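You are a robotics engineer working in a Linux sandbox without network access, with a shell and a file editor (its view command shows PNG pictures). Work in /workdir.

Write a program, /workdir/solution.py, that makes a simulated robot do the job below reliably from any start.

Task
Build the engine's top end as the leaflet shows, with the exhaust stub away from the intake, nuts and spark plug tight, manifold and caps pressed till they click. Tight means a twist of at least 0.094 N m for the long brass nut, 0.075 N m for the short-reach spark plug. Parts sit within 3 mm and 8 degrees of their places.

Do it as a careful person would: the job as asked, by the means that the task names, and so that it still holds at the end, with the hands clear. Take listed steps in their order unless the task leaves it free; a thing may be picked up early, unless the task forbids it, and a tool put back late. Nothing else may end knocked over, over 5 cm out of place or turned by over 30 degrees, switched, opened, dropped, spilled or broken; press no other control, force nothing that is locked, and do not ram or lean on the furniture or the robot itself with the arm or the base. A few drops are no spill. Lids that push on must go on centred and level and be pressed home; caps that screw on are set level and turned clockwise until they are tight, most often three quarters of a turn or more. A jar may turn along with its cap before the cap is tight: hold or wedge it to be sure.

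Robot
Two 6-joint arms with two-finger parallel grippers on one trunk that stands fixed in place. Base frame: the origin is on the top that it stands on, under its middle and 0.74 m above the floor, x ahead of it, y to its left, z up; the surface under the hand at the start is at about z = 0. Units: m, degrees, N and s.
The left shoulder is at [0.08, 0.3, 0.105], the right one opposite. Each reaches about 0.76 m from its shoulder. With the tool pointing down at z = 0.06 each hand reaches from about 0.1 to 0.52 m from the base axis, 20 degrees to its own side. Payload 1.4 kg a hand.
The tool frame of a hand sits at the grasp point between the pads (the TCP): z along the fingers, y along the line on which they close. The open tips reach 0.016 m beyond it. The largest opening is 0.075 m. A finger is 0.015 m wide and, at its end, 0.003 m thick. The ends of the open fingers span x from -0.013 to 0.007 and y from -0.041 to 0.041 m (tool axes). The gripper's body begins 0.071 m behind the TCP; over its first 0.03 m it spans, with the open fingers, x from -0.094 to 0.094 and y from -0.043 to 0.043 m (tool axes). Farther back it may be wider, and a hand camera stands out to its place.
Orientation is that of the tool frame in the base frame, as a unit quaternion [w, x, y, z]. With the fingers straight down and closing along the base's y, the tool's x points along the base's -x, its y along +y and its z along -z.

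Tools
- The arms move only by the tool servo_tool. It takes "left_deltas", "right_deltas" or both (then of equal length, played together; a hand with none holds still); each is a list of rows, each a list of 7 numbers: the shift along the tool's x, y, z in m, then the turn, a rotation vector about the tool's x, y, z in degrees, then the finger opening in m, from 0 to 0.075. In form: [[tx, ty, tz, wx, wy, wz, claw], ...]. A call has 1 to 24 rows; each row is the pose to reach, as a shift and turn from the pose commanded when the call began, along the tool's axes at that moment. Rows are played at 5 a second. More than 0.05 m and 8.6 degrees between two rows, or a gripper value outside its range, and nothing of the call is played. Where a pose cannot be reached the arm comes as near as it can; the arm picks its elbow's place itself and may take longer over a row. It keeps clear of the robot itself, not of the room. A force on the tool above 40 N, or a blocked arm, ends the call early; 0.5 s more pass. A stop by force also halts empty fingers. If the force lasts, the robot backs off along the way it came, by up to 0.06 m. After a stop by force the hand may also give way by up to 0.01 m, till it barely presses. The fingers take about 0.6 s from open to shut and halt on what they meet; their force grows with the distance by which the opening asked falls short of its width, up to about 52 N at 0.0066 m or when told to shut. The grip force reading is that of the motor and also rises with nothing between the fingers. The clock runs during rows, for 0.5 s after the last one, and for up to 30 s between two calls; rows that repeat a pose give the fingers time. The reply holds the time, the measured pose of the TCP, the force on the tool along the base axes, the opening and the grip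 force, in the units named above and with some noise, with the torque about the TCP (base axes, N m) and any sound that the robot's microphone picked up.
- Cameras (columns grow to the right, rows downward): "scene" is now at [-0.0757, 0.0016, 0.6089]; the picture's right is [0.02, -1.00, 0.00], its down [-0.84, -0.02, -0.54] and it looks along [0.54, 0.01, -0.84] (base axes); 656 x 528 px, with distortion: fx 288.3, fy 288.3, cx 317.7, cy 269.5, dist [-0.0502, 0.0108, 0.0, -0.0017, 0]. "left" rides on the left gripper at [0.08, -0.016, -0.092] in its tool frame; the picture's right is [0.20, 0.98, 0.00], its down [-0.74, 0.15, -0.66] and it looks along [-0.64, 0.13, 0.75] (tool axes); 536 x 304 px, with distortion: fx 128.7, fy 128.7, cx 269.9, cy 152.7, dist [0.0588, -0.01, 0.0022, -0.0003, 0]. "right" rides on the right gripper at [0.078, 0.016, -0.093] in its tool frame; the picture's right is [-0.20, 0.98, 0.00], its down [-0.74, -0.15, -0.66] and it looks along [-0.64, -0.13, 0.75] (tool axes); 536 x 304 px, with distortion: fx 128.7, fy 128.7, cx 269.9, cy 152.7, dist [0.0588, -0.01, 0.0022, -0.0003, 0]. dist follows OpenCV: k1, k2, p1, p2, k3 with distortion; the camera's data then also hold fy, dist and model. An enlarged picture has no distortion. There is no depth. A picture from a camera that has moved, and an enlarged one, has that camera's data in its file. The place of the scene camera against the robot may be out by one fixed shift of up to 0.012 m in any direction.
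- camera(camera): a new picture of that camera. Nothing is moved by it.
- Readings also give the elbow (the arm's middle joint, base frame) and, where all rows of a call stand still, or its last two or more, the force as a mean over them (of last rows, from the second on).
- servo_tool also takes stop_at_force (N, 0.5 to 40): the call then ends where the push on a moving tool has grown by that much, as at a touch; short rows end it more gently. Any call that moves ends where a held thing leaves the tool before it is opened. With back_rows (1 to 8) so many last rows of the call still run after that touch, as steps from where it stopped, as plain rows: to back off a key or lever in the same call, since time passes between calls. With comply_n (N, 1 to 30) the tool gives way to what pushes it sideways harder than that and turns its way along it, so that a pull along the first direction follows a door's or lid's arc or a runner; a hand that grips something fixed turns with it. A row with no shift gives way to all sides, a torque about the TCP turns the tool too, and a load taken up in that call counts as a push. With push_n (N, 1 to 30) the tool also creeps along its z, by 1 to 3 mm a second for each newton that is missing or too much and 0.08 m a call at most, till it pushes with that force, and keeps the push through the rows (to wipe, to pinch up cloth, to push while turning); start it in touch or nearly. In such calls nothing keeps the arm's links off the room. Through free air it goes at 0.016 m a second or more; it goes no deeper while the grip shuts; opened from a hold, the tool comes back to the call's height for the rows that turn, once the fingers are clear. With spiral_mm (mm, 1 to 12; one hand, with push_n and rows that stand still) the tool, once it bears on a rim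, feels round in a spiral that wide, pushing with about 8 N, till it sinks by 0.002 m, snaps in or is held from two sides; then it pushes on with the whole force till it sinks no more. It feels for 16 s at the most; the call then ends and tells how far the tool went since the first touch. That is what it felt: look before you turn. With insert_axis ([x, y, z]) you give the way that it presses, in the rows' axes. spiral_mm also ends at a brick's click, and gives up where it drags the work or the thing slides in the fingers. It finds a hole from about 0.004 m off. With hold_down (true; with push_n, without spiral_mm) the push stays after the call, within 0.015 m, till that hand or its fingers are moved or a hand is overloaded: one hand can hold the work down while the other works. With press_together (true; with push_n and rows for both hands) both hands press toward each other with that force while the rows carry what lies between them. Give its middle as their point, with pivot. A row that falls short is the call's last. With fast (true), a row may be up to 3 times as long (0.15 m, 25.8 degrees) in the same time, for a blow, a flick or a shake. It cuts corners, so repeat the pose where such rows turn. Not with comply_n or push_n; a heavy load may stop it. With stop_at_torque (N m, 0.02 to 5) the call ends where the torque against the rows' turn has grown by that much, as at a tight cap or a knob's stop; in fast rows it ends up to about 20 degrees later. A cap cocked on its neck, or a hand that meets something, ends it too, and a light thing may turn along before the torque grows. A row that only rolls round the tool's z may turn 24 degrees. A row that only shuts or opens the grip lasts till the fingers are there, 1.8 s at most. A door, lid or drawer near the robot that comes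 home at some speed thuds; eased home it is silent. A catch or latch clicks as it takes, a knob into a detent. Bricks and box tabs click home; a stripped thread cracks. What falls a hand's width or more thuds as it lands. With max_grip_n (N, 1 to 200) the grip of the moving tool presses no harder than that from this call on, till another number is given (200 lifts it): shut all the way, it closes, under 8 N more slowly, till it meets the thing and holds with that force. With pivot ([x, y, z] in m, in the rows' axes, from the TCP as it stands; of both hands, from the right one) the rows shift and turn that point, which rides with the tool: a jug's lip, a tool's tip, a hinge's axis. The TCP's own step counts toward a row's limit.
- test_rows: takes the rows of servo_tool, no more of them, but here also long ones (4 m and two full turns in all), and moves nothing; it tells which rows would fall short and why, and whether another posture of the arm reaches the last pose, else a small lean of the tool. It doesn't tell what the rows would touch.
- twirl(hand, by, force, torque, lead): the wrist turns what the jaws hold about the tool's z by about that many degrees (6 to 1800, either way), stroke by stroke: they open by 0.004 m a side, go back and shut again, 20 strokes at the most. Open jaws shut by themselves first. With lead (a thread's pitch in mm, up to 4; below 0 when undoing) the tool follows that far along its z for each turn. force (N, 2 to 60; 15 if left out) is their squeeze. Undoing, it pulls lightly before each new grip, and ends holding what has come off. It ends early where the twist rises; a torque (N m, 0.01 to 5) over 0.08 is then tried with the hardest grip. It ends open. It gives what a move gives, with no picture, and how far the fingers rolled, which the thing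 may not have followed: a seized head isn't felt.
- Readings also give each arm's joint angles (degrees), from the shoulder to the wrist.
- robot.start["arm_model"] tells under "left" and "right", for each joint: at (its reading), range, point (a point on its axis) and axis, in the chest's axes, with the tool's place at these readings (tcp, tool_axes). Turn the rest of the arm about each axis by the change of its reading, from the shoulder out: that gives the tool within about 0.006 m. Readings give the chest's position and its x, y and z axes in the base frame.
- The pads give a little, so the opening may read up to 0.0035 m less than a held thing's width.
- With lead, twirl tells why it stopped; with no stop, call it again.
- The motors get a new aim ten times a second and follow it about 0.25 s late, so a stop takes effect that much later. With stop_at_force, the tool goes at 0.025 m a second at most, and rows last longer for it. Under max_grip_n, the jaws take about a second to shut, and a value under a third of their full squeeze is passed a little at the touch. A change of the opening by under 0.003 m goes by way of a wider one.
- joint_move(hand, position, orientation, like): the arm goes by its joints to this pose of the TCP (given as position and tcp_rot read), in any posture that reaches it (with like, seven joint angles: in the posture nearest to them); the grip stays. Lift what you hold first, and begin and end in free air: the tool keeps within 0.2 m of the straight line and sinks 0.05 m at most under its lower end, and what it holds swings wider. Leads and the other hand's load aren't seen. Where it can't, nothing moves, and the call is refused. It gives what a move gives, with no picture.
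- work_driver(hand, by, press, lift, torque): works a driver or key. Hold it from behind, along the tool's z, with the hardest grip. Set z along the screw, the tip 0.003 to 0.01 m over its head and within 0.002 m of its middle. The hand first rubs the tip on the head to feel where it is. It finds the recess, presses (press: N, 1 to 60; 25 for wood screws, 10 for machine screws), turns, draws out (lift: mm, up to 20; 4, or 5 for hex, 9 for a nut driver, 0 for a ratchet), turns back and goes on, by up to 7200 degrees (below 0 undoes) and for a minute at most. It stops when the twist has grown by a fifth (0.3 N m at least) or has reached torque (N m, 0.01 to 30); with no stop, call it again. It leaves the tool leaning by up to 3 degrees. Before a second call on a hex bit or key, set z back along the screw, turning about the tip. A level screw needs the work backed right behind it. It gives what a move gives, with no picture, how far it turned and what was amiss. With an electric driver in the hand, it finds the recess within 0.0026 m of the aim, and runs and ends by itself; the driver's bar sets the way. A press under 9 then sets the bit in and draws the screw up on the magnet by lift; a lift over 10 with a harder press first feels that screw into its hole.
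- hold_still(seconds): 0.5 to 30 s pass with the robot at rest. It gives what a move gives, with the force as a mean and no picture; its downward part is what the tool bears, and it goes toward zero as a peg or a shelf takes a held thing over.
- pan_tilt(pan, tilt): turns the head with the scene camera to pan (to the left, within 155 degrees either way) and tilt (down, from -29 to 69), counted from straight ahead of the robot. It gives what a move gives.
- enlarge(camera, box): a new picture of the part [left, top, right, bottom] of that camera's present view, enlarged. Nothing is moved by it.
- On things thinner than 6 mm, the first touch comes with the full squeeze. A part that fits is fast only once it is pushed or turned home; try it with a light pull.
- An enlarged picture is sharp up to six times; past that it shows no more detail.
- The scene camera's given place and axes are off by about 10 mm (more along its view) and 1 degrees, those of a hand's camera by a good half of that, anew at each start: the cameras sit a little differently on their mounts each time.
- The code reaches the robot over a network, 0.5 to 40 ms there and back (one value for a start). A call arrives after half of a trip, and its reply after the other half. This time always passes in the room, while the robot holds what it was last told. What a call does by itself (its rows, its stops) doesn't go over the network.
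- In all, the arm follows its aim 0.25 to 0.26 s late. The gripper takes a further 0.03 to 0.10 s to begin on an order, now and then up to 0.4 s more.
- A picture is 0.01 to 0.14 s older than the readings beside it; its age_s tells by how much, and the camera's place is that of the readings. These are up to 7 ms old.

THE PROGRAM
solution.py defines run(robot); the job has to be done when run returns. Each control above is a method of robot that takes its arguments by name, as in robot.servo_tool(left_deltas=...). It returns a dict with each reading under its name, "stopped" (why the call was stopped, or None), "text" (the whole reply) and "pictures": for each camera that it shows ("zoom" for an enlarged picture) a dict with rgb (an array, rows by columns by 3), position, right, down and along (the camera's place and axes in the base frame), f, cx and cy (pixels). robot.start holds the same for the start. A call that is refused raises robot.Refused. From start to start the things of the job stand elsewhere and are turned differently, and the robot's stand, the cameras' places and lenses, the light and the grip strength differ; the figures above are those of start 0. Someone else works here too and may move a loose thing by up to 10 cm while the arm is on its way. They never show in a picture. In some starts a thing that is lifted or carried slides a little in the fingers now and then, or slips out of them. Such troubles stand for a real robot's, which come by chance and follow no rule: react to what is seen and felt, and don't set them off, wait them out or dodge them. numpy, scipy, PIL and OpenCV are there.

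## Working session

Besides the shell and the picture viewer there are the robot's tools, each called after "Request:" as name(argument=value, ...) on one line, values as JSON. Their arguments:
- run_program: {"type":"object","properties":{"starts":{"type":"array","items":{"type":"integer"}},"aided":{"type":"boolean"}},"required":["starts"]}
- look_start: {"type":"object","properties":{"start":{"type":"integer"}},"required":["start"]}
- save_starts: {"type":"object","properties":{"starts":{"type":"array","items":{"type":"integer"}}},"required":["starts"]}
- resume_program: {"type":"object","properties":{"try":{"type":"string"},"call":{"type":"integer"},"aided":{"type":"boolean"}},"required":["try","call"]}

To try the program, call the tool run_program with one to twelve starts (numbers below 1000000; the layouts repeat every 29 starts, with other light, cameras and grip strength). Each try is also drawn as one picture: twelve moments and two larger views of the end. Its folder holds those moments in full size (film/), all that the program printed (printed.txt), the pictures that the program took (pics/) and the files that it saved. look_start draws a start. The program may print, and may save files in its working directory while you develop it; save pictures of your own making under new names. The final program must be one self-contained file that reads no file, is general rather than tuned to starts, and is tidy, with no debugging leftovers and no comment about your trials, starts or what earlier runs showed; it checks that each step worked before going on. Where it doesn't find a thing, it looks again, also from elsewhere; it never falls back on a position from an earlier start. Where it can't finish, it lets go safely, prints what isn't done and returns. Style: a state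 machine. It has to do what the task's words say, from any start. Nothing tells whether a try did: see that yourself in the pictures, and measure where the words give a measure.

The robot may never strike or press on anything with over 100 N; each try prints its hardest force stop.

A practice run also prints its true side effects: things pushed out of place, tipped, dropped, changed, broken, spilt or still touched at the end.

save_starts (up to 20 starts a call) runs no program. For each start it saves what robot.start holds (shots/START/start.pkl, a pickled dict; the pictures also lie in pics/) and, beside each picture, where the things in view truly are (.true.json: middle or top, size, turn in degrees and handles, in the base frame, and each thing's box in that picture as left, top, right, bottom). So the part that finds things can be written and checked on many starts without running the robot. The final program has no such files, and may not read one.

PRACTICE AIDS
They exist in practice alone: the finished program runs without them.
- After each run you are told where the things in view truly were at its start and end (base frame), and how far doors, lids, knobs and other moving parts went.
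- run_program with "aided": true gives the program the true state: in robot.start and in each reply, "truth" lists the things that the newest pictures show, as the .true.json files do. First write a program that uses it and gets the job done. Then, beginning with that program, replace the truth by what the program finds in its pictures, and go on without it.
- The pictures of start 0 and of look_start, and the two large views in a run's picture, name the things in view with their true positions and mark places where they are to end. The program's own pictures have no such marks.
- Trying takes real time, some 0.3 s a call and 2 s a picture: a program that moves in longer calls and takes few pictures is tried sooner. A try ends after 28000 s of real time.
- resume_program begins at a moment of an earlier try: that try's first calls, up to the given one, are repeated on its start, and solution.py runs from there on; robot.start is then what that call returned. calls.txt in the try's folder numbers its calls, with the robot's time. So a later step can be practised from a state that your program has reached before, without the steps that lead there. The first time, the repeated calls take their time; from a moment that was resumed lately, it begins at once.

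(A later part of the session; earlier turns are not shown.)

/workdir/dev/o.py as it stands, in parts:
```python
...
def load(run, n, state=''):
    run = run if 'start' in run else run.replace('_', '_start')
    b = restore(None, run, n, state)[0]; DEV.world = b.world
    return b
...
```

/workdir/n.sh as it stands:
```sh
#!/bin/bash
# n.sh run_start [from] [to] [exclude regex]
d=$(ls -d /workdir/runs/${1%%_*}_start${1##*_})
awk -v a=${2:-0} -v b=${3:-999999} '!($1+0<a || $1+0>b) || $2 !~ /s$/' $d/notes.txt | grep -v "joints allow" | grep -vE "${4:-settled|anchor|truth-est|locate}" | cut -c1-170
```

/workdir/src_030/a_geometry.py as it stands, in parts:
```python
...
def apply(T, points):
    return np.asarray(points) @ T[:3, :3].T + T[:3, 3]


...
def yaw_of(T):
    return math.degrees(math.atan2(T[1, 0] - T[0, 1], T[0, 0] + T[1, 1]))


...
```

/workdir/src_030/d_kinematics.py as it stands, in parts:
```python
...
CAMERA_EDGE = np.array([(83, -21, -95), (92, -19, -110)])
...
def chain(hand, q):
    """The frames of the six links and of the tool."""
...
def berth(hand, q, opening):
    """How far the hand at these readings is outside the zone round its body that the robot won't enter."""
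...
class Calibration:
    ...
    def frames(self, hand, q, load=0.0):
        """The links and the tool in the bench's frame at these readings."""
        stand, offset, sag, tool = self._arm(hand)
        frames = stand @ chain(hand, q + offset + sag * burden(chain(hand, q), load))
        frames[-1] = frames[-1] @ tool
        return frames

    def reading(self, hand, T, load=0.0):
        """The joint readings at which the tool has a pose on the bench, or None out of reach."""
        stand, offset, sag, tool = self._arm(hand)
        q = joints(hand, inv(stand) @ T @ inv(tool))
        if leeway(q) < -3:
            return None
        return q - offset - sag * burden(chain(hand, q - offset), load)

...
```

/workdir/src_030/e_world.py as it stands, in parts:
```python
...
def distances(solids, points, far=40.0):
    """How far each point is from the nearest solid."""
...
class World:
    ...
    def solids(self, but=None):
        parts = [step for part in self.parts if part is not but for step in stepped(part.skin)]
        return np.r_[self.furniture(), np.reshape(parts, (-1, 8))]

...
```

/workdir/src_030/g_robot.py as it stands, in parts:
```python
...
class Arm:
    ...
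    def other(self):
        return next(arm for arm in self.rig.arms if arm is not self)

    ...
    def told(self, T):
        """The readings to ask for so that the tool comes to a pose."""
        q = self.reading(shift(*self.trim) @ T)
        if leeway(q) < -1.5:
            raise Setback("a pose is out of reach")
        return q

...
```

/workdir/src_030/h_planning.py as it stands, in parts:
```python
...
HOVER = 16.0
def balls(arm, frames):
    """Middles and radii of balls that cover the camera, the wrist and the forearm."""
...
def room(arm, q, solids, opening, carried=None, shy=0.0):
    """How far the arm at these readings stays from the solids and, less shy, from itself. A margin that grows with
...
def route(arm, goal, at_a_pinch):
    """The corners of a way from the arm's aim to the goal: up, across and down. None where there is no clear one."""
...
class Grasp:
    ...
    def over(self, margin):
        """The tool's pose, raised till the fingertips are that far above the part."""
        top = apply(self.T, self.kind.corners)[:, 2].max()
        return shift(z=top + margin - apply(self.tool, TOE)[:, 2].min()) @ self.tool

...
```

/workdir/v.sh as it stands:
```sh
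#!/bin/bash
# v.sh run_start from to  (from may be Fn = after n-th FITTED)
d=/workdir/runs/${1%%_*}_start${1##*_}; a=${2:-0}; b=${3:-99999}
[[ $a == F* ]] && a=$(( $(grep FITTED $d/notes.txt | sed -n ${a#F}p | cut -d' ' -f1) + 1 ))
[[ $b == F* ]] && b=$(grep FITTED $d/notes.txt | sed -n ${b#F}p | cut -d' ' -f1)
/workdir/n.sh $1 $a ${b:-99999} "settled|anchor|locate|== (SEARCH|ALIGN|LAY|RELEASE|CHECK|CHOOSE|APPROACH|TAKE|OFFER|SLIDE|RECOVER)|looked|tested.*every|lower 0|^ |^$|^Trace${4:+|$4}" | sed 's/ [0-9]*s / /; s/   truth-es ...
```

View /workdir/tmp/b.png

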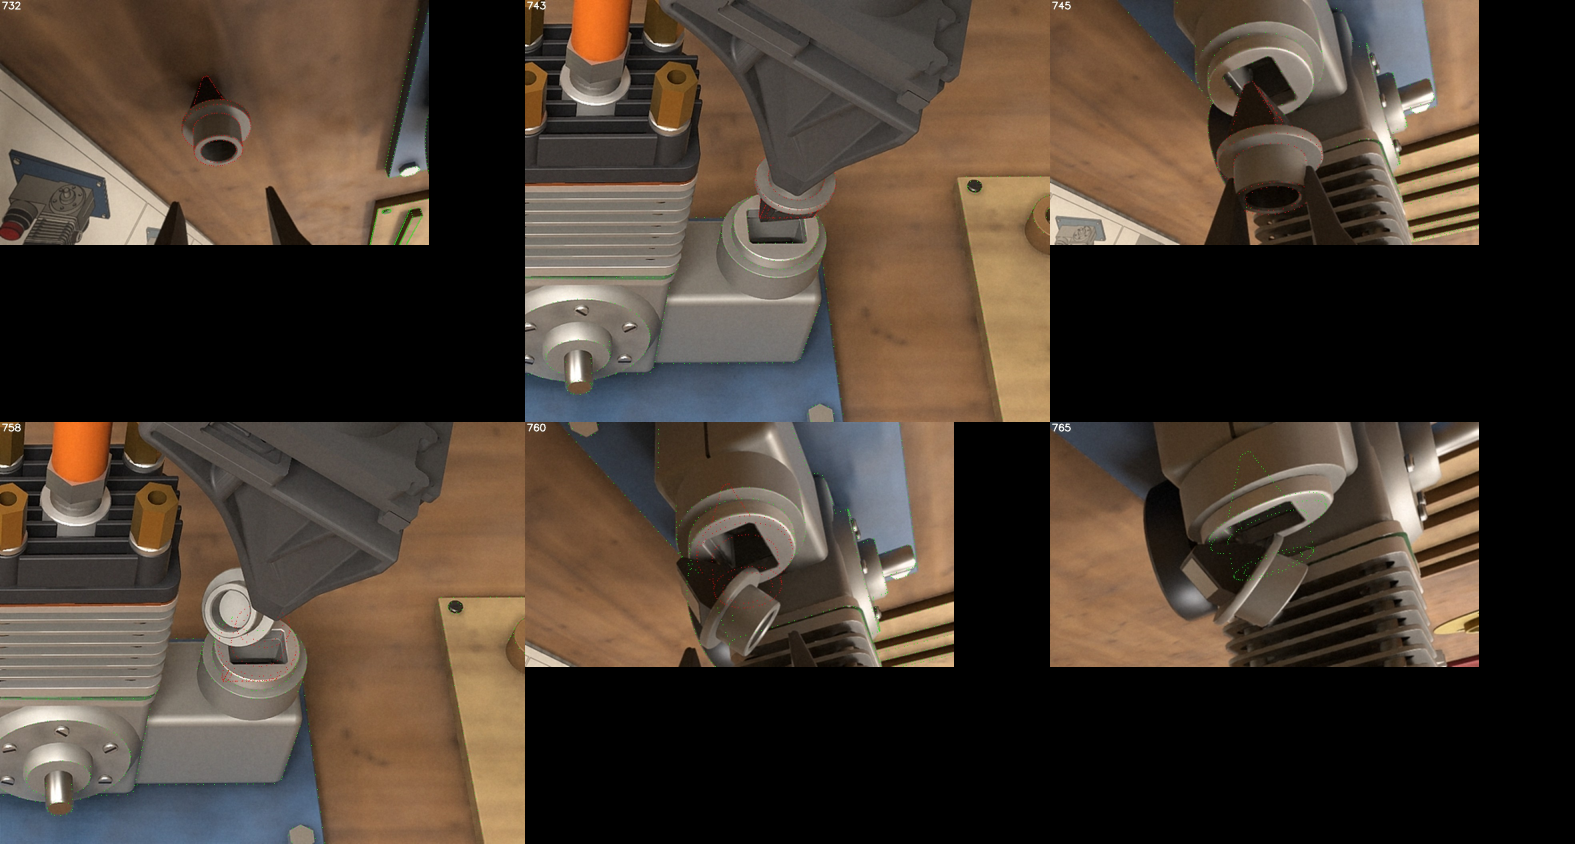

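```bash
cd /workdir && p(){ echo "-- $1"; ./v.sh $1 $2 $3 "swung|tighten|found" | cut -c1-125; }; p 030_1 605 611; p 030_1 744 756; p 030_16 118 127; p 030_16 254 263; p 030_17 753 761; p 030_3 348 355; p 030_3 366 373; p 030_19 494 503; ./n.sh 030_4 634 660 "anchor|settled" | cut -c1-120 | head -30
```

```text
-- 030_1
607 check nut 0.65 [0.67 0.00 0.69] [0.16 -0.02 0.29 0.24 -0.26 39.7] home 0.64
607   T [0.06 0.43 -0.40] z [169.0 187.0] tilt 0 yaw 70.00
607 FITTED nut
607 == DRAG spark plug
609 refind spark plug 0.19 [-3.72 20.9 10.5] z 10.18 tilt 96.39 unrest 10.00
609   T [-367.5 60.0 22.4] z [9.00 77.0] tilt 0 yaw 155.00
611 refind spark plug 0.16 [-3.74 21.2 11.5] z 11.59 tilt 98.03 unrest 10.00
611   T [-367.5 59.8 21.4] z [9.00 77.0] tilt 0 yaw 155.00
611 SETBACK the part isn't where it was seen
611 == SURVEY spark plug
-- 030_1
746 refind suppressor cap 0.83 [-0.25 0.27 0.39] z 9.37 tilt 0.29 unrest 0.41
746 plan 2.28 right -35 spare 14 shallow 0 slide 0 lift -25.3 bite 7.9 tips 22.2 False [-14.6 -344.4 30.9] None
748 refind suppressor cap 0.86 [0.33 0.11 -0.34] z 9.08 tilt 0.03 unrest 0.08
748 plan 2.27 right -35 spare 14 shallow 0 slide 0 lift -25.1 bite 7.9 tips 21.9 False [-14.3 -344.3 30.6] None
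751 !! {'right hand out of reach, approached as far as the arm can': "row 1 (row 1: the arm would meet the robot's body; shor
751 SETBACK a pose is out of reach
752 plan 2.42 right -35 spare 14 shallow 0 slide 0 lift -25.1 bite 7.9 tips 24.3 False [-14.3 -344.3 30.6] None
755 refind suppressor cap 0.80 [-0.46 0.16 0.46] z 9.51 tilt 0.18 unrest 0.54
755 plan 2.43 right -35 spare 14 shallow 0 slide 0 lift -25.5 bite 7.9 tips 25.0 False [-14.7 -344.2 31.0] None
-- 030_16
121 check dowel 0.47 [0.42 0.00 0.49] [-0.05 0.14 -0.20 0.16 0.02 0.53] home 0.47
121   T [-0.22 0.75 0.33] z [79.0 98.0] tilt 0 yaw 19.00
121 FITTED dowel
121 plan 6.74 left 60 spare 14 shallow 0 slide 0 lift 3.7 bite 2.6 tips 32.6 True [3.79 79.1 5.14] None
124 refind dowel 0.17 [-0.95 -1.36 1.25] z 1.00 tilt 93.70 unrest 2.48
124   T [16.9 -102.8 82.8] z [79.0 98.0] tilt 0 yaw 19.00
126 refind dowel 0.22 [-2.53 0.84 1.44] z 1.51 tilt 91.66 unrest 1.62
126   T [18.5 -105.0 82.6] z [79.0 98.0] tilt 0 yaw 19.00
126 SETBACK the part isn't where it was seen
126 == SURVEY dowel
-- 030_16
257 check base gasket 0.69 [0.75 0.65 0.62] [-0.00 -0.27 0.13 -0.63 -0.27 -0.40] home 0.69
257   T [-0.35 1.40 0.46] z [84.0 85.0] tilt 0 yaw -90.00
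257 FITTED base gasket
257 plan 6.31 right 10 spare 14 shallow 0 slide 0 lift -35.8 bite 12.0 tips 40.0 False [144.5 37.3 28.0] 0.00
260 refind cylinder 0.15 [-11.6 -0.59 11.1] z 10.99 tilt 0.16 unrest 10.00
260   T [14.0 -95.1 -11.0] z [0.00 56.0] tilt 0 yaw 114.00
262 refind cylinder 0.16 [-13.5 2.52 14.9] z 13.75 tilt 1.53 unrest 10.00
262   T [15.9 -98.3 -14.8] z [0.00 56.0] tilt 0 yaw 114.00
262 SETBACK the part isn't where it was seen
262 == SURVEY cylinder
-- 030_17
756 check suppressor cap 0.62 [0.86 0.84 0.39] [-0.42 -0.21 0.82 0.22 -0.40 -1.73] home 0.62
756 FITTED suppressor cap
756 plan 4.30 right -25 spare 14 shallow 0 slide 0 lift -25.9 bite 4.9 tips 13.4 False [31.7 -249.6 26.4] None
758 refind reed valve 0.24 [7.03 32.4 -0.23] z 9.45 tilt 111.35 unrest 2.51
758   T [-27.4 -94.7 -6.23] z [-3.00 44.0] tilt 54 yaw -45.00
760 refind reed valve 0.26 [22.8 18.7 -15.9] z -1.96 tilt 49.42 unrest 10.96
760   T [-43.2 -81.1 9.48] z [-3.00 44.0] tilt 54 yaw -45.00
760 SETBACK the part isn't where it was seen
760 == SURVEY reed valve
-- 030_3
350 check washer 0.59 [0.60 0.22 0.64] [-0.47 0.59 0.73 -0.56 -0.19 -0.04] home 0.59
350   T [0.38 -0.02 -0.33] z [166.0 169.0] tilt 0 yaw -99.00
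350 FITTED washer
350 plan 13.45 left 75 spare 14 shallow 0 slide 1 lift 1.5 bite 3.6 tips 28.7 True [160.0 87.7 7.77] 90.00
352 refind washer 0.28 [33.1 3.95 -0.53] z -0.23 tilt 91.12 unrest 1.75
352   T [-173.2 -65.1 160.7] z [166.0 169.0] tilt 0 yaw -99.00
354 refind washer 0.32 [33.6 5.59 -3.35] z -0.20 tilt 27.72 unrest 7.29
354   T [-173.7 -66.7 163.5] z [166.0 169.0] tilt 0 yaw -99.00
354 SETBACK the part isn't where it was seen
354 == SURVEY washer
-- 030_3
368 plan 3.82 left -15 spare 14 shallow 0 slide 1 lift 2.0 bite 1.3 tips 11.0 True [4.79 255.6 10.5] None
370 refind washer 0.32 [21.2 -21.3 2.56] z 8.26 tilt 29.87 unrest 1.76
370   T [-18.4 -59.8 -2.18] z [9.00 12.0] tilt 0 yaw -94.00
372 refind washer 0.22 [17.1 -16.2 2.63] z 8.64 tilt 26.47 unrest 2.58
372   T [-14.3 -64.9 -2.24] z [9.00 12.0] tilt 0 yaw -94.00
372 SETBACK the part isn't where it was seen
372 == SURVEY washer
-- 030_19
495 check nut 0.59 [0.69 0.45 0.65] [0.62 0.12 -0.45 0.25 -0.20 44.7] home 0.57
495   T [-1.16 0.44 0.55] z [169.0 187.0] tilt 0 yaw 89.00
495 FITTED nut
495 plan 2.10 left -20 spare 14 shallow 0 slide 0 lift -6.0 bite 6.0 tips 40.0 False [138.8 -128.3 9.00] None
498 refind nut 0.65 [-0.20 -0.55 -0.43] z -0.53 tilt 0.77 unrest 0.53
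498   T [-1.10 1.40 0.52] z [0.00 18.0] tilt 0 yaw -94.00
498 plan 2.22 left -20 spare 14 shallow 0 slide 0 lift -5.5 bite 6.0 tips 40.0 False [138.6 -128.8 8.57] None
500 SETBACK the arm didn't get where it was sent
500 plan 3.19 left -20 spare 14 shallow 0 slide 0 lift -6.0 bite 6.0 tips 33.7 False [-146.7 -182.2 9.00] None
502 refind nut 0.60 [0.02 -0.59 -0.15] z -0.26 tilt 0.89 unrest 0.26
502   T [0.20 1.26 0.25] z [0.00 18.0] tilt 0 yaw 152.00
502 plan 3.19 left -20 spare 14 shallow 0 slide 0 lift -5.7 bite 6.0 tips 33.9 False [-146.6 -182.8 8.85] None
634 1272s tighten 14.30 lag 0.22 Mz 0.10 [-1.27 -1.43 -0.40]
635 1273s tighten 13.80 lag 0.31 Mz 0.02 [-1.84 -2.73 -0.68]
636 1275s tighten 12.50 lag 0.35 Mz 0.00 [-2.78 -3.67 -0.52]
637 1276s tighten 12.50 lag 0.51 Mz 0.11 [-3.55 -4.32 -0.27]
638 1277s tighten 12.70 lag 1.08 Mz 0.19 [-3.33 -3.92 0.18]
639 1278s tighten 10.30 lag 1.54 Mz 0.01 [-5.82 -5.24 -0.73]
640 1280s !! {'stopped': 'stopped in row 2 (right hand): the held thing left the tool; the commanded pose is now the mea
641 1281s SETBACK stopped in row 2 (right hand): the held thing left the tool; the commanded pose is now the measured on
641 1281s == RECOVER nut
641 1281s == RELEASE nut
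641 1281s released [-15.1 -4.22 -9.08 -4.21 0.87 -38.3]
643 1285s == CHECK nut
646 1285s check nut 0.76 [0.00 0.00 0.75] [1.33 -0.14 0.80 0.71 -0.46 18.1] home 0.53
646 1285s    truth-est [-1.40 0.60 -0.80] z [169.0 187.0] tilt 180 yaw -151.00
646 1285s == REGRIP nut
649 1289s == SCREW nut
650 1290s swung 3.20 [3.87 0.11 0.92] [2.31 0.54 0.43]
651 1294s swung 2.86 [-0.35 0.32 2.77] [2.13 0.70 1.81]
652 1299s swung 2.53 [-0.25 0.12 0.47] [2.01 0.76 2.05]
653 1304s swung 2.20 [0.84 0.20 -0.86] [2.43 0.86 1.62]
654 1308s swung 1.86 [0.56 0.02 0.10] [2.71 0.87 1.67]
655 1314s swung 1.53 [-0.08 -0.59 0.38] [2.67 0.58 1.85]
656 1318s swung 1.20 [-0.74 -0.18 -1.07] [2.30 0.49 1.32]
657 1323s swung 0.86 [0.26 0.64 0.88] [2.43 0.80 1.76]
658 1328s swung 0.53 [0.25 0.14 0.96] [2.55 0.87 2.24]
659 1333s swung 0.20 [0.06 0.65 -0.17] [2.58 1.19 2.15]
660 1337s swung -0.14 [-0.35 0.03 -1.00] [2.40 1.21 1.65]
660 1337s == TIGHTEN nut
```

```bash
cd /workdir && cat src/f_seeing.py src/i_surveying.py
```

```text
# ---------------------------------------------------------------- finding things in pictures

TRACE, FAINT, CLEAR = 0.29, 0.38, 0.56


def edges_in(view, shape, others, most):
    """The edge points of a fixed shape that a picture shows, and their directions."""
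    inside = view.shows(view.project(shape.edges[:, 0]), -10)
    return outline(Shape(shape.faces, shape.edges[inside]), np.eye(4), view.eye, others, most)


def match(views, kind, T, spread, others, reach=5, trust=0.55):
    """Fits a part to pictures. Gives how well it shows there, with that much trust in what is hidden, and its pose."""
    place, start, score = about(T, kind.middle), None, 0.0
    for width in (reach, 3):
        edges, share = [], 0.0
        for view in views:
            points, along = outline(kind.shape, T, view.eye, most=260)
            spots, screens = apply(T, points), others + [body for body in view.near if body[0] is not kind.shape]
            seen = view.tells_of(spots) & ~hidden(spots, view.eye, screens, 2.5)
            if seen.sum() >= max(12, 0.3 * len(seen)):
                edges.append((view, points[seen], along[seen], lambda x, back=inv(view.T): back @ place(x)))
                share = max(share, seen.mean())
        if not edges:
            return 0.0, T
        fit = Fit(edges, spread, width, start)
        T, start = place(fit.x), fit.x
        score = fit.score * min(1.0, trust + (1 - trust) * share / 0.75) * min(1.0, 0.4 + 3 * fit.variety)
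        if score < 0.25:
            break
    return score, T


def facing_right(views, kind, T, others, bias):
    """T, or T turned by half a turn if the cylinder's stub shows better so, by more than the bias."""
    def evidence(P):
        total = 0.0
        for view in views:
            screens = others + [(kind.shape, P)] + [body for body in view.near if body[0] is not kind.shape]
            points, along = outline(STUB, P, view.eye, screens)
            if len(points) > 10:
                fit = Fit([(view, points, along, lambda x: inv(view.T) @ nudged(P, x))], [0.5] * 3 + [0.1] * 3, 3)
                total += (fit.score - 0.33) * fit.count
        return total

    if kind is CYLINDER:  #D
        note("stub", evidence(T), evidence(T @ turn(2, 180)), yaw_of(T))  #D
    return T @ turn(2, 180) if kind is CYLINDER and evidence(T @ turn(2, 180)) > evidence(T) + bias else T


def follow(view, kind, guesses, spread, others, stray, normal):
    """Finds a part that is near one of the guessed poses, up to stray away in the plane with that normal."""
    middle = apply(guesses[0], kind.middle)
    scale = view.f / apply(inv(view.T), middle)[2]
    small = view.halved(round(math.log2(kind.radius * scale / 32)))
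    reach, found = min(int(stray * scale * small.f / view.f) + 2, 70), []
    for T in guesses:
        points, along = outline(kind.shape, T, view.eye, most=200)
        score, moved = peak(small.slide(*small.trace(inv(view.T) @ T, points, along), reach))
        middle = apply(T, kind.middle)
        ray = small.rays(small.project(middle) + moved)
        found.append((score, shift(*view.eye - middle + ray * ((middle - view.eye) @ normal) / (ray @ normal)) @ T))
    starts = guesses[:1] + [T for _, T in sorted(found, key=lambda each: -each[0])[:3]]
    return max((match([view], kind, T, spread, others, 7) for T in starts), key=lambda each: each[0])


def tint(view, kind, T, others):
    """The part's colour against that of the wood."""
    points = apply(T, kind.middle + 0.85 * (kind.skin[::1 + len(kind.skin) // 150] - kind.middle))
    uv = view.project(points[~hidden(points, view.eye, others)])
    u, v = uv[view.shows(uv)].round().astype(int).T
    if not len(u):
        return np.zeros(3)
    return np.median(colour_of(view.rgb[v, u]), 0) - view.wood


def hunt(floors, view, kind, tilts, allowed):
    """Poses at which the picture has edges like those of a part at rest, with rough scores."""
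    cell, found = 0.12 * view.f, []
    spans = [(np.arange(n) + 0.5) * size / n for size in (view.width, view.height) for n in [math.ceil(size / cell)]]
    pixels = np.array(list(itertools.product(*spans)))
    ledges = floors[floors[:, 7] > 18][:, (0, 1, 7)] + (0, 0, kind.height / 3)
    spots = np.r_[view.on_level(pixels[view.rays(pixels)[:, 2] < -0.25], 6 + kind.height / 3),
                  ledges[view.shows(view.project(ledges))]]
    for x, y, z in spots[allowed(spots, 0.1 * np.linalg.norm(spots - view.eye, axis=1))]:
        across = 2 * kind.radius * view.f / apply(inv(view.T), (x, y, z))[2]
        small = view.halved(round(math.log2(across / 42)))
        reach = min(int(0.06 * small.f) + 2, 70)
        for tilt in tilts if across > 13 else ():
            period = kind.period if tilt % 180 == 0 else 180 if kind.reversible and tilt == 90 else 360
            for yaw in range(0, period or 1, 12 if kind.radius > 30 else 45 if kind is WASHER else 20):
                T = kind.resting(x, y, z - kind.height / 3, yaw, tilt)
                edges = small.trace(inv(view.T) @ T, *kind.sketch(apply(inv(T), view.eye)))
                found.append((*peak(small.slide(*edges, reach)), small, T))
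    poses = []
    for score, moved, small, T in sorted(found, key=lambda each: -each[0])[:40]:
        middle = apply(T, kind.middle)
        T = shift(*small.on_level(small.project(middle) + moved, middle[2]) - middle) @ T
        rests = [P for P in supported(floors, kind, T, view.eye) if allowed(apply(P, kind.middle)[None], 0)[0]]
        poses += [(score * likeness(view, kind, P, []), view, P) for P in rests]
    return poses


def looseness(kind, T):
    """How far the pose of a part at rest may differ from a guess at it."""
    rocking = 5 if kind.height < 2 else 0.3 if abs(T[2, 2]) > 0.99 else 3
    return 4, 4, 0.3 + 0.4 * rocking, rocking, rocking, 12


def likeness(view, kind, T, others):
    """1 where the picture has the part's colour, less the more it differs."""
    colour = tint(view, kind, T, others)
    excess = np.maximum(np.maximum(kind.tints[0] - colour, colour - kind.tints[1]), 0)
    return max(0.4, 1 - float(excess @ (1, 2.5, 2.5)))


def at_rest(world, view, kind, T, reach, trust):
    """The part that a picture shows near a pose. It scores less where its colour or the way it lies is unlikely."""
    others = world.bodies()
    score, T = match([view], kind, T, looseness(kind, T), others, reach, trust)
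    if score > FAINT:
        score *= likeness(view, kind, T, others + view.near)
        score -= 0.035 * min(max(unrest(world.solids(), kind, T) - 1.2, 0), 4)
        score -= (0.1 if kind.radius > 40 else 0.02) * (kind.tilt(T) > 45)
    return Part(kind, T, score, view.eye)


def sightings(world, views, kind, tilts, allowed, tries):
    """Parts of a kind that the pictures may show, where allowed(spots, margin) holds."""
    floors, tried, parts = world.floors(), [], []
    for view in views:
        if view.explained is None:
            built = sum((part.kind.shape.moved(part.T) for part in world.parts if part.fitted), BENCH)
            view.explain(*edges_in(view, built, view.near, 3000))
    rough = sorted((each for view in views for each in hunt(floors, view, kind, tilts, allowed)), key=lambda e: -e[0])
    for _, view, T in rough:
        spot = apply(T, kind.middle)
        known = any(norm(spot - part.middle) < 8 for part in world.parts)
        if len(tried) < tries and not known and sum(norm(spot - other) < kind.radius for other in tried) < 4:
            tried.append(spot)
            parts.append(at_rest(world, view, kind, T, *((8, 0.55) if kind.radius > 20 else (4, 0.25))))
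    return parts


def discover(world, views, kind, allowed):
    """Adds to the world the parts of a kind that it lacks or suspects, as far as the pictures show them.
    A part that shows clearly takes the place of smaller ones that were seen in it."""
    seen, kept = [part for part in world.loose(kind) if part.suspect], []
    world.parts = [part for part in world.parts if part not in seen]
    wanted = sum(step.kind is kind for step in STEPS) - sum(part.kind is kind for part in world.parts)
    mirages = [part for part in world.mirages if part.kind is kind]
    firm = [part for part in world.parts if part.fitted or part.kind.radius > 0.6 * kind.radius]
    for tilts in (kind.rests[:1], kind.rests[1:]):
        if sum(part.score > CLEAR + 0.1 for part in kept) < wanted:
            seen, kept = seen + sightings(world, views, kind, tilts, allowed, 12 + 12 * wanted), []
            for part in sorted(seen, key=lambda each: -each.score):
                rivals = kept + (firm if part.score > CLEAR else world.parts + mirages)
                if (part.score > min(0.5, FAINT + 0.04 * len(mirages)) and len(kept) < wanted
                        and not any(map(part.overlaps, rivals))):
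                    kept.append(part)
    for part in kept:
        part.T = facing_right(views, kind, part.T, world.bodies(), 0)
        note("found", kind.name, part.score, part.middle, yaw_of(part.T), tilt_of(part.T))  #D
    world.parts = [part for part in world.parts if not any(each.overlaps(part) for each in kept)] + kept


def by_size(world, view, kind, T):
    """The pose near T that suits a close picture best, whatever the part may rest on."""
    sight = unit(view.eye - apply(T, kind.middle))
    found = [match([view], kind, shift(*depth * sight) @ T, (5, 5, 5, 2, 2, 8), world.bodies(), 7) for depth in (0, -7, 7)]
    return max(found, key=lambda each: each[0] + 0.02 * (each is found[0]))[1]


def confirm(world, view, part):
    """Corrects a loose part's pose by a picture from elsewhere, or suspects it if that doesn't show it."""
    kind, middle, sight = part.kind, part.middle, unit(part.eye - part.middle)
    world.parts.remove(part)
    guesses = [part.T] + supported(world.floors(), kind, part.T, part.eye)
    bulky = kind.radius > 11 and kind.height > 2
    guesses += [by_size(world, view, kind, shift(*depth * sight) @ part.T) for depth in (8, 16, 24) if bulky]
    seen = [at_rest(world, view, kind, T, 8, 0.55) for T in guesses]
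    for tilt in kind.rests:
        seen += sightings(world, [view], kind, [tilt],
                          lambda spots, margin: np.linalg.norm(spots - middle, axis=1) < 35 + margin, 4)
    best = max(seen, key=lambda found: found.score + 0.025 * (found is seen[0])
               - 0.012 * min(norm(np.cross(found.middle - middle, sight)), 8))
    best.T = by_size(world, view, kind, best.T) if bulky else best.T
    note("refind", kind.name, best.score, best.middle - middle, "z", kind.underside(best.T), "tilt", tilt_of(best.T), "unrest", unrest(world.solids(), kind, best.T))  #D
    mark_part([view], kind, best.T)  #D
    part.suspect = best.score < (TRACE if part.score > CLEAR and norm(best.middle - middle) < 1.5 else FAINT)
    if part.suspect:
        part.score = min(part.score, FAINT + 0.05)
    else:
        if kind is CYLINDER and best.T[:3, 0] @ part.T[:3, 0] < 0:
            best.T = best.T @ turn(2, 180)
        part.T, part.eye = facing_right([view], kind, best.T, world.bodies(), 10), best.eye
        part.score = max(best.score, CLEAR)
    world.parts.append(part)


def anchor(world, view, camera, shape=BENCH, reach=8):
    """Teaches the calibration what the fixed edges in a picture say about the pose that camera() gives."""
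    T = view.T = camera()
    points, along = edges_in(view, shape, view.near + world.bodies()[1:], 1000)
    if len(points) < 70:
        return 0.0
    J = world.calibration.slopes(camera)
    spread = world.calibration.spread(J)
    fit = Fit([(view, points, along, lambda x: inv(nudged(T, x)))], spread, reach)
    surprise = math.sqrt(fit.x @ np.linalg.solve(spread, fit.x))
    note("anchor", fit.score, fit.count, fit.x, "surprise", surprise)  #D
    if fit.score < FAINT or surprise > 8:
        return 0.0
    world.calibration.learn(J, fit)
    view.T = camera()
    mark(view, points)  #D
    return fit.score


def locate(world, view, camera, shape=BENCH):
    """As anchor, for a picture in which the shape may be far from where it is expected."""
    T = view.T = camera()
    points, along = outline(shape, np.eye(4), view.eye, view.near, 1200)
    inside = view.shows(view.project(points))
    if inside.sum() < 70:
        return 0.0
    points, along, small, guesses = points[inside], along[inside], view.halved(), []
    ahead = unit(points.mean(0) - view.eye)
    for roll, depth in itertools.product((-6, -3, 0, 3, 6), (-20, 0, 20)):
        guess = nudged(T, np.r_[ahead * depth, ahead * roll])
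        score, moved = peak(small.slide(*small.trace(inv(guess), points, along), 40))
        guesses.append((score, guess @ shift(*(-moved * apply(inv(guess), points.mean(0))[2] / small.f))))
    spread = world.calibration.spread(world.calibration.slopes(camera))
    fits = [Fit([(view, points, along, lambda x: inv(nudged(T, x)))], spread, 12, gap(T, guess))
            for _, guess in sorted(guesses, key=lambda each: -each[0])[:5]]
    best = max(fits, key=lambda fit: fit.score)
    note("locate", [fit.score for fit in fits], best.x)  #D
    if best.score < FAINT:
        return 0.0
    world.calibration.assume(camera, nudged(T, best.x))
    return anchor(world, view, camera, shape)


# ---------------------------------------------------------------- getting one's bearings

GROUND = np.array(list(itertools.product(range(-45, 676, 15), range(-540, 541, 15), [0.0])))


def find_mount(arm):
    """Finds where the hand's camera really sits from how it sees the fingers."""
    seen = []
    for opening in (70, 40, 10):
        arm.jaws(opening)
        view = arm.look(apply(arm.tool, (-5, 0, -25)), 300)
        seen.append((view, *outline(fingers(arm.opening), np.eye(4), arm.mount[:3, 3])))
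    guesses = []
    for depth in range(-20, 21, 4):
        T = arm.given_mount @ shift(z=depth)
        score, moved = peak(sum(view.slide(*view.trace(inv(T), *edges), 45) for view, *edges in seen))
        guesses.append((score, T @ shift(*(-moved * (108 - depth) / view.f))))
    guess = max(guesses, key=lambda each: each[0])[1]
    fit = Fit([(*each, lambda x: inv(nudged(guess, x))) for each in seen], [8] * 3 + [0.3] * 3, 10)
    note("mount", arm.hand, fit.score, gap(arm.given_mount, nudged(guess, fit.x)))  #D
    if fit.score < FAINT:
        raise Setback("the fingers don't show in the hand's camera")
    arm.mount = nudged(guess, fit.x)


def find_bench(rig):
    """Places the bench roughly by the engine's blue plate, then finely by its edges and the robot's own feet."""
    world, whole = rig.world, rig.lenses["scene"]
    spots = np.array([(x, y, 8.0) for x in range(100, 600, 4) for y in range(-350, 350, 4)])
    spots = spots[whole.shows(whole.project(spots))]
    u, v = whole.project(spots).round().astype(int).T
    blueness = whole.tones[v, u] @ (-1, 0, 1)
    blue = spots[blueness > 0.28 * np.median(blueness) + 0.72 * np.percentile(blueness, 99.5)]
    blue = blue[np.linalg.norm(blue - np.median(blue, 0), axis=1) < 150]
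    if len(blue) < 100:
        raise Setback("the engine's plate isn't in view")
    world.calibration = calibration = Calibration(np.percentile(blue[:, 0], 2) + 60, np.percentile(blue[:, 1], 98) - 68)
    view = rig.scene(rig.scene_pixel((-100, -30, 0)), 430)
    if not locate(world, view, rig.head_pose):
        raise Setback("the engine isn't in view")
    base = world.base
    view.near = []
    locate(world, view, lambda: base @ calibration.head(whole.read), sum(FOOTING).moved(base))


def find_leaflet(rig):
    view = rig.scene(rig.scene_pixel((260, 0, 100)), 600)
    found = []
    for y, yaw in itertools.product((-80, 0, 80), range(-12, 13, 3)):
        T = shift(215, y) @ turn(2, yaw)
        edges, small = outline(LEAFLET, T, view.eye), view.halved()
        moved = peak(small.slide(*small.trace(inv(view.T) @ T, *edges), 25))[1]
        middle = apply(T, edges[0]).mean(0)
        T = shift(*small.on_level(small.project(middle) + moved, middle[2]) - middle) @ T
        fit = Fit([(view, *edges, lambda x: inv(view.T) @ nudged(T, x))], (30, 30, 1, 0.1, 1, 5), 14)
        found.append((fit.score, nudged(T, fit.x)))
    score, T = max(found, key=lambda each: each[0])
    note("leaflet", score, gap(np.eye(4), T))  #D
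    mark(view, apply(T, edges[0]))  #D
    if score < FAINT:
        raise Setback("the leaflet isn't in view")
    rig.world.leaflet = shift(*T[:2, 3]) @ turn(2, yaw_of(T))


def scene_tiles(rig):
    """Overlapping enlargements of all of the table that the arms reach."""
    lens, f = rig.lenses["scene"], 1050
    size = np.array([lens.width, lens.height]) * lens.f / f
    tiles = []
    far, near = (rig.scene_pixel(apply(rig.world.base, (x, 0, 0)))[1] for x in (700, -70))
    for v in np.linspace(far + size[1] / 2, near - size[1] / 2, 3):
        for u in np.linspace(-1, 1, 4) * (min(0.95 * lens.f, lens.width / 2) - size[0] / 2) + lens.centre[0]:
            tiles.append(rig.scene((u, v), f))
    return tiles


def facing(arm, point, back, height, lean, roll=0.0):
    """The tool's pose on the arm's side of a point, leaning toward it."""
    x, y, _ = point - apply(arm.world.base, foot(arm.hand))
    return (shift(*point) @ turn(2, math.degrees(math.atan2(y, x))) @ shift(-back, 0, height)
            @ turn(1, -lean) @ turn(2, roll) @ DOWN)


def find_arm(arm):
    """Learns an arm's errors by looking at the engine from two sides."""
    for learn, posture in ((locate, (60, 245, 28, 0)), (anchor, (130, 165, 20, 50 * SIDE[arm.hand]))):
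        arm.travel(arm.told(facing(arm, np.zeros(3), *posture)), claw=60)
        if not learn(arm.world, arm.look((0, -15, 80), 250), arm.camera_pose):
            raise Setback("the hand's camera doesn't show the engine")
    arm.park()


def open_ground(world):
    """A test for spots at which a loose part may be, with a margin."""
    solids, ground = world.furniture(), np.array([solid(apply(world.base, GROUND))])
    solids = solids[(solids[:, 7] > 30) & (np.hypot(*solids[:, :2].T) > 100)]
    return lambda spots, margin: (beside(solids, spots).min(0) > -margin) & (beside(ground, spots)[0] < 20 + margin)


def table_spots(world):
    """Spots all over the table, at the height of a small part."""
    spots = np.r_[apply(world.base, GROUND), np.array(HOLDERS)[:, :3]]
    solids = world.solids()
    spots[:, 2] = floor_under(solids, spots, 4) + 4
    return spots[spots[:, 2] < 23]


def in_sight(view, spots, bodies, farthest=math.inf):
    """Which of the spots show well in a picture."""
    local, back = apply(inv(view.T), spots), view.eye - spots
    seen = (view.shows(view.pixels(local), 0.06 * view.height) & (unit(local)[:, 2] > 0.65)
            & (np.linalg.norm(back, axis=1) < farthest) & (unit(back)[:, 2] > 0.5))
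    if seen.any():
        seen[seen] = ~hidden(spots[seen], view.eye, bodies + view.near)
    return seen


def vantages(rig, spots, farthest=340):
    """Arms and readings at which the hand's camera sees some of the spots, and which; those that see most come first."""
    world = rig.world
    solids, bodies, found = world.solids(), world.bodies() + rig.stands(), []
    for arm, swing, reach, roll in itertools.product(rig.arms, range(-125, 126, 25), (190, 320, 450), (0, -55, 55, -110, 110)):
        x, y, _ = apply(world.base, foot(arm.hand) + reach * turn(2, swing)[:3, 0])
        q = arm.reading(facing(arm, np.array([x, y, 0]), 0, 125, 8, roll))
        if leeway(q) > 2 and room(arm, q, solids, 20, shy=18) > 16:
            lens, tool = copy.copy(rig.lenses[arm.hand]), arm.frames(q)[-1]
            lens.T, lens.near = tool @ arm.mount, [(fingers(0), tool)]
            worth = 1.6 - np.linalg.norm(spots - lens.eye, axis=1) / farthest
            if worth @ in_sight(lens, spots, [], farthest) > 0.7 * max((each[0] for each in found), default=0):
                seen = in_sight(lens, spots, bodies, farthest)
                found.append((worth @ seen, arm, q, seen))
    return [each[1:] for each in sorted(found, key=lambda each: -each[0]) if each[0] > 0]


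def look_out(rig, spots):
    """Takes a hand's camera to where it shows many of the spots. Gives its pictures and which spots are dealt with."""
    for arm, q, seen in vantages(rig, spots)[:4]:
        try:
            arm.other.park()
            arm.travel(q, claw=0)
        except Setback:
            continue
        wanted, views = spots[seen], []
        while len(wanted):
            ways = unit(wanted - arm.camera_pose()[:3, 3])
            middle = (ways @ ways.T > 0.93).sum(1).argmax()
            views.append(arm.look(wanted[middle], 300))
            anchor(rig.world, views[-1], arm.camera_pose)
            wanted = wanted[~in_sight(views[-1], wanted, []) & (ways @ ways[middle] < 0.99)]
        return views, seen
    return [], np.ones(len(spots), bool)
```

```bash
cd /workdir && grep -E "^751 " runs/030_start1/notes.txt | cut -c1-420; grep -E "^(749|750|751) " runs/030_start1/log.txt | cut -c1-150; echo; grep -E "^(49[89]|50[01]) " runs/030_start19/log.txt | cut -c1-170;  grep -E "^(49[89]|50[01]) " runs/030_start19/notes.txt | cut -c1-170; echo; ./n.sh 030_4 590 634 "anchor|settled|==" | cut -c1-120; grep -E "^(63[0-9]|640) " runs/030_start4/log.txt | cut -c1-150
```

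```text
751 1463s !! {'right hand out of reach, approached as far as the arm can': "row 1 (row 1: the arm would meet the robot's body; short by 0.005 m and 0.0 degrees)"}
751 1463s not steadied joint_move was refused: it found no way there; nothing moved
751 1463s SETBACK a pose is out of reach
751 1463s == RECOVER suppressor cap
749 1462s servo_tool right 2 {} [243.1 -242.6 77.4] F [-0.40 -0.10 3.80] M [-0.01 0.10 0.00] w 34.00 0.00 wall 2659 cpu 275
750 1462s servo_tool right 1 {} [244.8 -242.0 74.5] F [0.20 -0.30 2.40] M [0.01 0.07 0.05] w 34.00 0.00 wall 2660 cpu 275
751 1463s servo_tool right 3 {} [244.2 -241.9 69.6] F [0.40 -1.40 1.60] M [0.00 -0.02 0.02] w 34.00 0.10 wall 2661 cpu 275

499 925s servo_tool left 18 {} [445.7 -86.9 82.8] F [-4.70 6.00 1.50] M [0.03 0.04 -0.03] w 26.60 0.10 wall 1906 cpu 276
500 926s joint_move right 0 {'hand': 'left', 'position': [0.4456999999999999, -0.08690000000000003, 0.08279999999999993], 'orientation': [0.217041241755624, -0.0150028508
501 932s servo_tool left 18 {} [156.0 -138.7 59.6] F [0.50 -1.70 -1.10] M [-0.01 -0.01 0.04] w 26.60 0.00 wall 1922 cpu 278
498 920s anchor 0.85 94 [-0.66 -0.49 0.55 -0.07 0.03 -0.04] surprise 2.23
498 920s refind nut 0.65 [-0.20 -0.55 -0.43] z -0.53 tilt 0.77 unrest 0.53
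498 920s    truth-est [-1.10 1.40 0.52] z [0.00 18.0] tilt 0 yaw -94.00
498 920s plan 2.22 left -20 spare 14 shallow 0 slide 0 lift -5.5 bite 6.0 tips 40.0 False [138.6 -128.8 8.57] None
498 920s == TAKE nut
498 920s == APPROACH nut
500 926s SETBACK the arm didn't get where it was sent
500 926s == RECOVER nut
500 926s == CHOOSE nut
500 926s plan 3.19 left -20 spare 14 shallow 0 slide 0 lift -6.0 bite 6.0 tips 33.7 False [-146.7 -182.2 9.00] None
500 926s == APPROACH nut

590 1144s refind nut 0.66 [0.20 -0.20 -0.08] z 0.02 tilt 90.83 unrest 0.17
590 1144s    truth-est [0.45 1.16 0.34] z [0.00 13.0] tilt 90 yaw -175.00
590 1144s plan 12.61 right -65 spare 14 shallow 0 slide 3 lift 4.0 bite 2.8 tips 20.9 True [-51.6 -174.8 6.67] None
595 1156s closed 14.00 [-2.28 -0.69 -0.07 0.20 0.55 -0.19]
597 1158s placing 4.88 -150.00 0 (60, 66)
603 1164s inspect 0.62 [0.51 0.24 0.76] [-0.38 0.22 -0.42 0.33 0.11 0.01]
603 1164s    truth-est [0.16 0.58 -0.26] z [186.0 204.0] tilt 179 yaw -123.00
603 1164s placing 4.97 -150.00 0 (60, 72)
607 1169s peck [1.74 1.03 9.01 0.62 -0.64 -0.40] sunk -0.01
608 1174s stir [-1.12 -0.75 5.74 -0.69 0.14 -0.12] sunk 3.26
610 1178s pull 6.26 [-0.71 -0.22 7.09 -0.25 -0.29 -66.3] 14.30
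612 1180s swung 6.00 [3.49 -0.53 1.50] [0.60 0.88 0.68]
613 1185s swung 5.67 [1.46 0.06 -0.42] [1.32 0.92 0.47]
614 1190s swung 5.33 [0.06 0.68 0.63] [1.35 1.25 0.79]
615 1194s swung 5.00 [0.39 -0.32 0.60] [1.55 1.09 1.09]
616 1199s swung 4.67 [-0.84 -0.04 -0.94] [1.13 1.08 0.62]
617 1203s swung 4.33 [0.18 -0.64 -0.18] [1.22 0.76 0.53]
618 1208s swung 4.00 [1.09 0.50 1.18] [1.76 1.01 1.12]
619 1212s swung 3.67 [0.87 0.81 0.28] [2.20 1.41 1.26]
620 1216s swung 3.33 [0.26 0.09 0.05] [2.33 1.46 1.28]
621 1221s swung 3.00 [-0.06 -0.91 1.42] [2.30 1.00 1.99]
622 1226s swung 2.67 [0.44 -0.22 0.37] [2.52 0.89 2.18]
623 1231s swung 2.33 [-0.77 0.19 0.44] [2.13 0.99 2.40]
624 1236s swung 2.00 [-0.04 -0.41 -1.97] [2.11 0.78 1.41]
625 1241s swung 1.67 [-0.96 0.59 -0.64] [1.63 1.08 1.09]
626 1245s swung 1.33 [0.38 0.71 -0.29] [1.82 1.43 0.95]
627 1250s swung 1.00 [-0.13 0.23 0.22] [1.76 1.55 1.06]
628 1254s swung 0.67 [-0.13 -0.17 -0.11] [1.69 1.47 1.00]
629 1259s swung 0.33 [-0.23 -0.37 0.54] [1.58 1.28 1.27]
630 1264s swung 0.00 [-0.03 0.42 -0.51] [1.56 1.50 1.02]
631 1268s swung -0.33 [-0.33 -0.06 0.38] [1.40 1.47 1.21]
633 1271s tighten 14.00 lag 0.39 Mz 0.12 [-1.27 -0.21 -0.69]
634 1272s tighten 14.30 lag 0.22 Mz 0.10 [-1.27 -1.43 -0.40]
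630 1264s servo_tool right 16 {'fast': True, 'max_grip_n': 9} [250.4 -31.3 181.7] F [-4.80 1.80 -3.00] M [-0.08 -0.06 -0.12] w 22.20 0.20 wall 2424 cp
631 1268s servo_tool right 16 {'fast': True, 'max_grip_n': 9} [250.7 -30.8 180.5] F [-6.40 1.10 -3.10] M [-0.05 -0.08 -0.08] w 22.50 0.10 wall 2446 cp
632 1270s servo_tool right 2 {'max_grip_n': 23.36094674556213} [250.2 -30.3 180.5] F [0.10 -1.60 -0.70] M [-0.04 0.05 0.06] w 14.00 24.60 wall 2453 cp
633 1271s servo_tool right 2 {} [247.8 -30.7 179.8] F [-2.80 -0.40 0.50] M [0.07 0.00 0.12] w 14.00 25.30 wall 2460 cpu 309
634 1272s servo_tool right 2 {} [245.9 -32.7 179.6] F [1.80 0.20 0.90] M [-0.03 0.01 0.10] w 14.30 23.70 wall 2468 cpu 309
635 1273s servo_tool right 2 {} [243.2 -34.4 179.1] F [1.50 -1.60 2.70] M [-0.11 -0.03 0.02] w 13.80 21.60 wall 2473 cpu 309
636 1275s servo_tool right 2 {} [240.0 -35.3 179.3] F [-1.40 -3.20 1.90] M [-0.06 -0.06 0.00] w 12.50 21.50 wall 2482 cpu 309
637 1276s servo_tool right 2 {} [237.0 -35.5 179.6] F [-2.10 -2.90 5.00] M [-0.15 0.08 0.11] w 12.50 21.80 wall 2487 cpu 309
638 1277s servo_tool right 2 {} [235.2 -34.2 179.5] F [-4.00 -6.50 1.10] M [-0.05 -0.08 0.19] w 12.70 23.30 wall 2493 cpu 309
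639 1278s servo_tool right 2 {} [231.1 -34.2 179.2] F [-6.70 -4.50 3.50] M [0.09 -0.10 0.01] w 10.30 21.30 wall 2503 cpu 309
640 1280s servo_tool right 2 {} [221.9 -31.7 172.4] F [0.30 -0.80 1.30] M [-0.07 0.06 0.04] w 0.00 39.50 wall 2512 cpu 309
```

```bash
cd /workdir && grep -E "^(49[5-9]|50[01]) " runs/030_start19/log.txt | cut -c1-330; cat > tmp/t.py <<'EOF'
exec(open('/workdir/dev/o.py').read())
b=load('030_19',498,'TAKE'); arm=b.arm; W=b.world
print('q',arm.q,'goal',arm.told(b.grasp.over(HOVER)), chain('left',arm.told(b.grasp.over(HOVER)))[-1][:3,3])
b2=load('030_19',498,'APPROACH'); 
for c in route(arm,arm.told(b.grasp.over(HOVER)),True): print(c, chain('left',c)[-1][:3,3], room(arm,c,W.solids(),27))
b=load('030_19',500,'RECOVER'); arm=b.arm; print('end',arm.q, room(arm,arm.q,b.world.solids(),27), 'other', arm.other.q, arm.other.watching)
f=arm.frames(arm.q); m,r=balls(arm,f); print(np.c_[m,distances(b.world.solids(),m,100.)-r]); print(W.leaflet[:3,3],yaw_of(W.leaflet))
b=load('030_1',751,'RECOVER'); arm=b.arm; print(arm.q,berth('right',arm.q,34), 'grasp', berth('right',arm.reading(b.grasp.tool),34), arm.other.q)
f=chain('right',arm.q); print(apply(f[-1],CAMERA_EDGE*(1,-1,1)), apply(f[-1],CAMERA_EDGE))
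EOF
python3 tmp/t.py
```

```text
496 917s servo_tool right 10 {} [322.5 -298.5 325.3] F [0.50 0.20 0.60] M [-0.03 0.04 0.04] w 20.30 0.10 wall 1895 cpu 275
497 920s servo_tool left 13 {} [440.7 -85.5 62.2] F [-4.10 3.90 -1.20] M [-0.04 0.00 0.01] w 26.60 0.20 wall 1899 cpu 275
499 925s servo_tool left 18 {} [445.7 -86.9 82.8] F [-4.70 6.00 1.50] M [0.03 0.04 -0.03] w 26.60 0.10 wall 1906 cpu 276
500 926s joint_move right 0 {'hand': 'left', 'position': [0.4456999999999999, -0.08690000000000003, 0.08279999999999993], 'orientation': [0.217041241755624, -0.01500285081250262, 0.9751853028126679, -0.04100779222084012]} [322.5 -298.3 325.4] F [0.60 -0.30 1.20] M [-0.08 0.00 0.01] w 20.30 0.10 wall 1909 cpu 276
501 932s servo_tool left 18 {} [156.0 -138.7 59.6] F [0.50 -1.70 -1.10] M [-0.01 -0.01 0.04] w 26.60 0.00 wall 1922 cpu 278
q [-44.9  55.7 -52.7  64.1  -5.9  16.4] goal [-46.5  64.  -68.5  75.8  15.  -45.5] [444.9 -86.6  59.7]
[-44.5  52.6 -51.3  63.2  -6.   16.8] [442.7 -83.2  84.5] 20.5419921875
[-44.5  49.8 -52.3  64.   -6.   16.8] [442.7 -83.2 114.5] 19.547977447509766
[-44.5  49.2 -58.6  67.9  -6.   16.8] [442.7 -83.2 149.5] 17.81829071044922
[-44.5  43.3 -55.1  64.3  -6.   16.8] [442.7 -83.2 189.5] 20.64
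[-44.5  39.  -54.4  61.9  -6.   16.8] [442.7 -83.2 229.5] 20.64
[-44.5  36.2 -56.1  60.4  -6.   16.8] [442.7 -83.2 269.5] 20.64
[-46.5  58.2 -62.4  72.5  15.  -45.5] [444.9 -86.6  84.7] 20.64
[-46.5  64.  -68.5  75.8  15.  -45.5] [444.9 -86.6  59.7] 2.0826568603515625
end [-46.4  61.6 -70.7  76.8  15.  -45.3] 11.414012908935547 other [  0.5 -45.   25.   35.6  -0.2  -0.2] False
[[  23.1 -139.2  142.4   56.3]
 [  46.8 -133.6  160.    83.5]
 [  70.6 -128.   177.5   90. ]
 [ 133.3 -123.8  205.4   58. ]
 [ 113.2 -121.1  252.2   58. ]
 [ 147.5 -155.5  270.2   62. ]
 [  98.7 -106.   320.9   58. ]
 [  58.6  -63.9  296.6   60. ]
 [  18.4  -21.8  272.3   45.3]
 [ -21.8   20.2  247.9   20.9]
 [ -62.    62.3  223.6   15.4]]
[231.3  45.3   0. ] -0.5190650256129818
[  8.6 -39.8  56.4  43.3  18.5 -33.2] 9.779277663850124 grasp 9.51588838405317 [  0.3 -44.8  24.7  35.3  -0.3   0.3]
[[ 143.1 -314.4   99.4]
 [ 133.3 -327.   106.7]] [[ 173.3 -343.5  101.3]
 [ 160.6 -353.4  108.4]]
```

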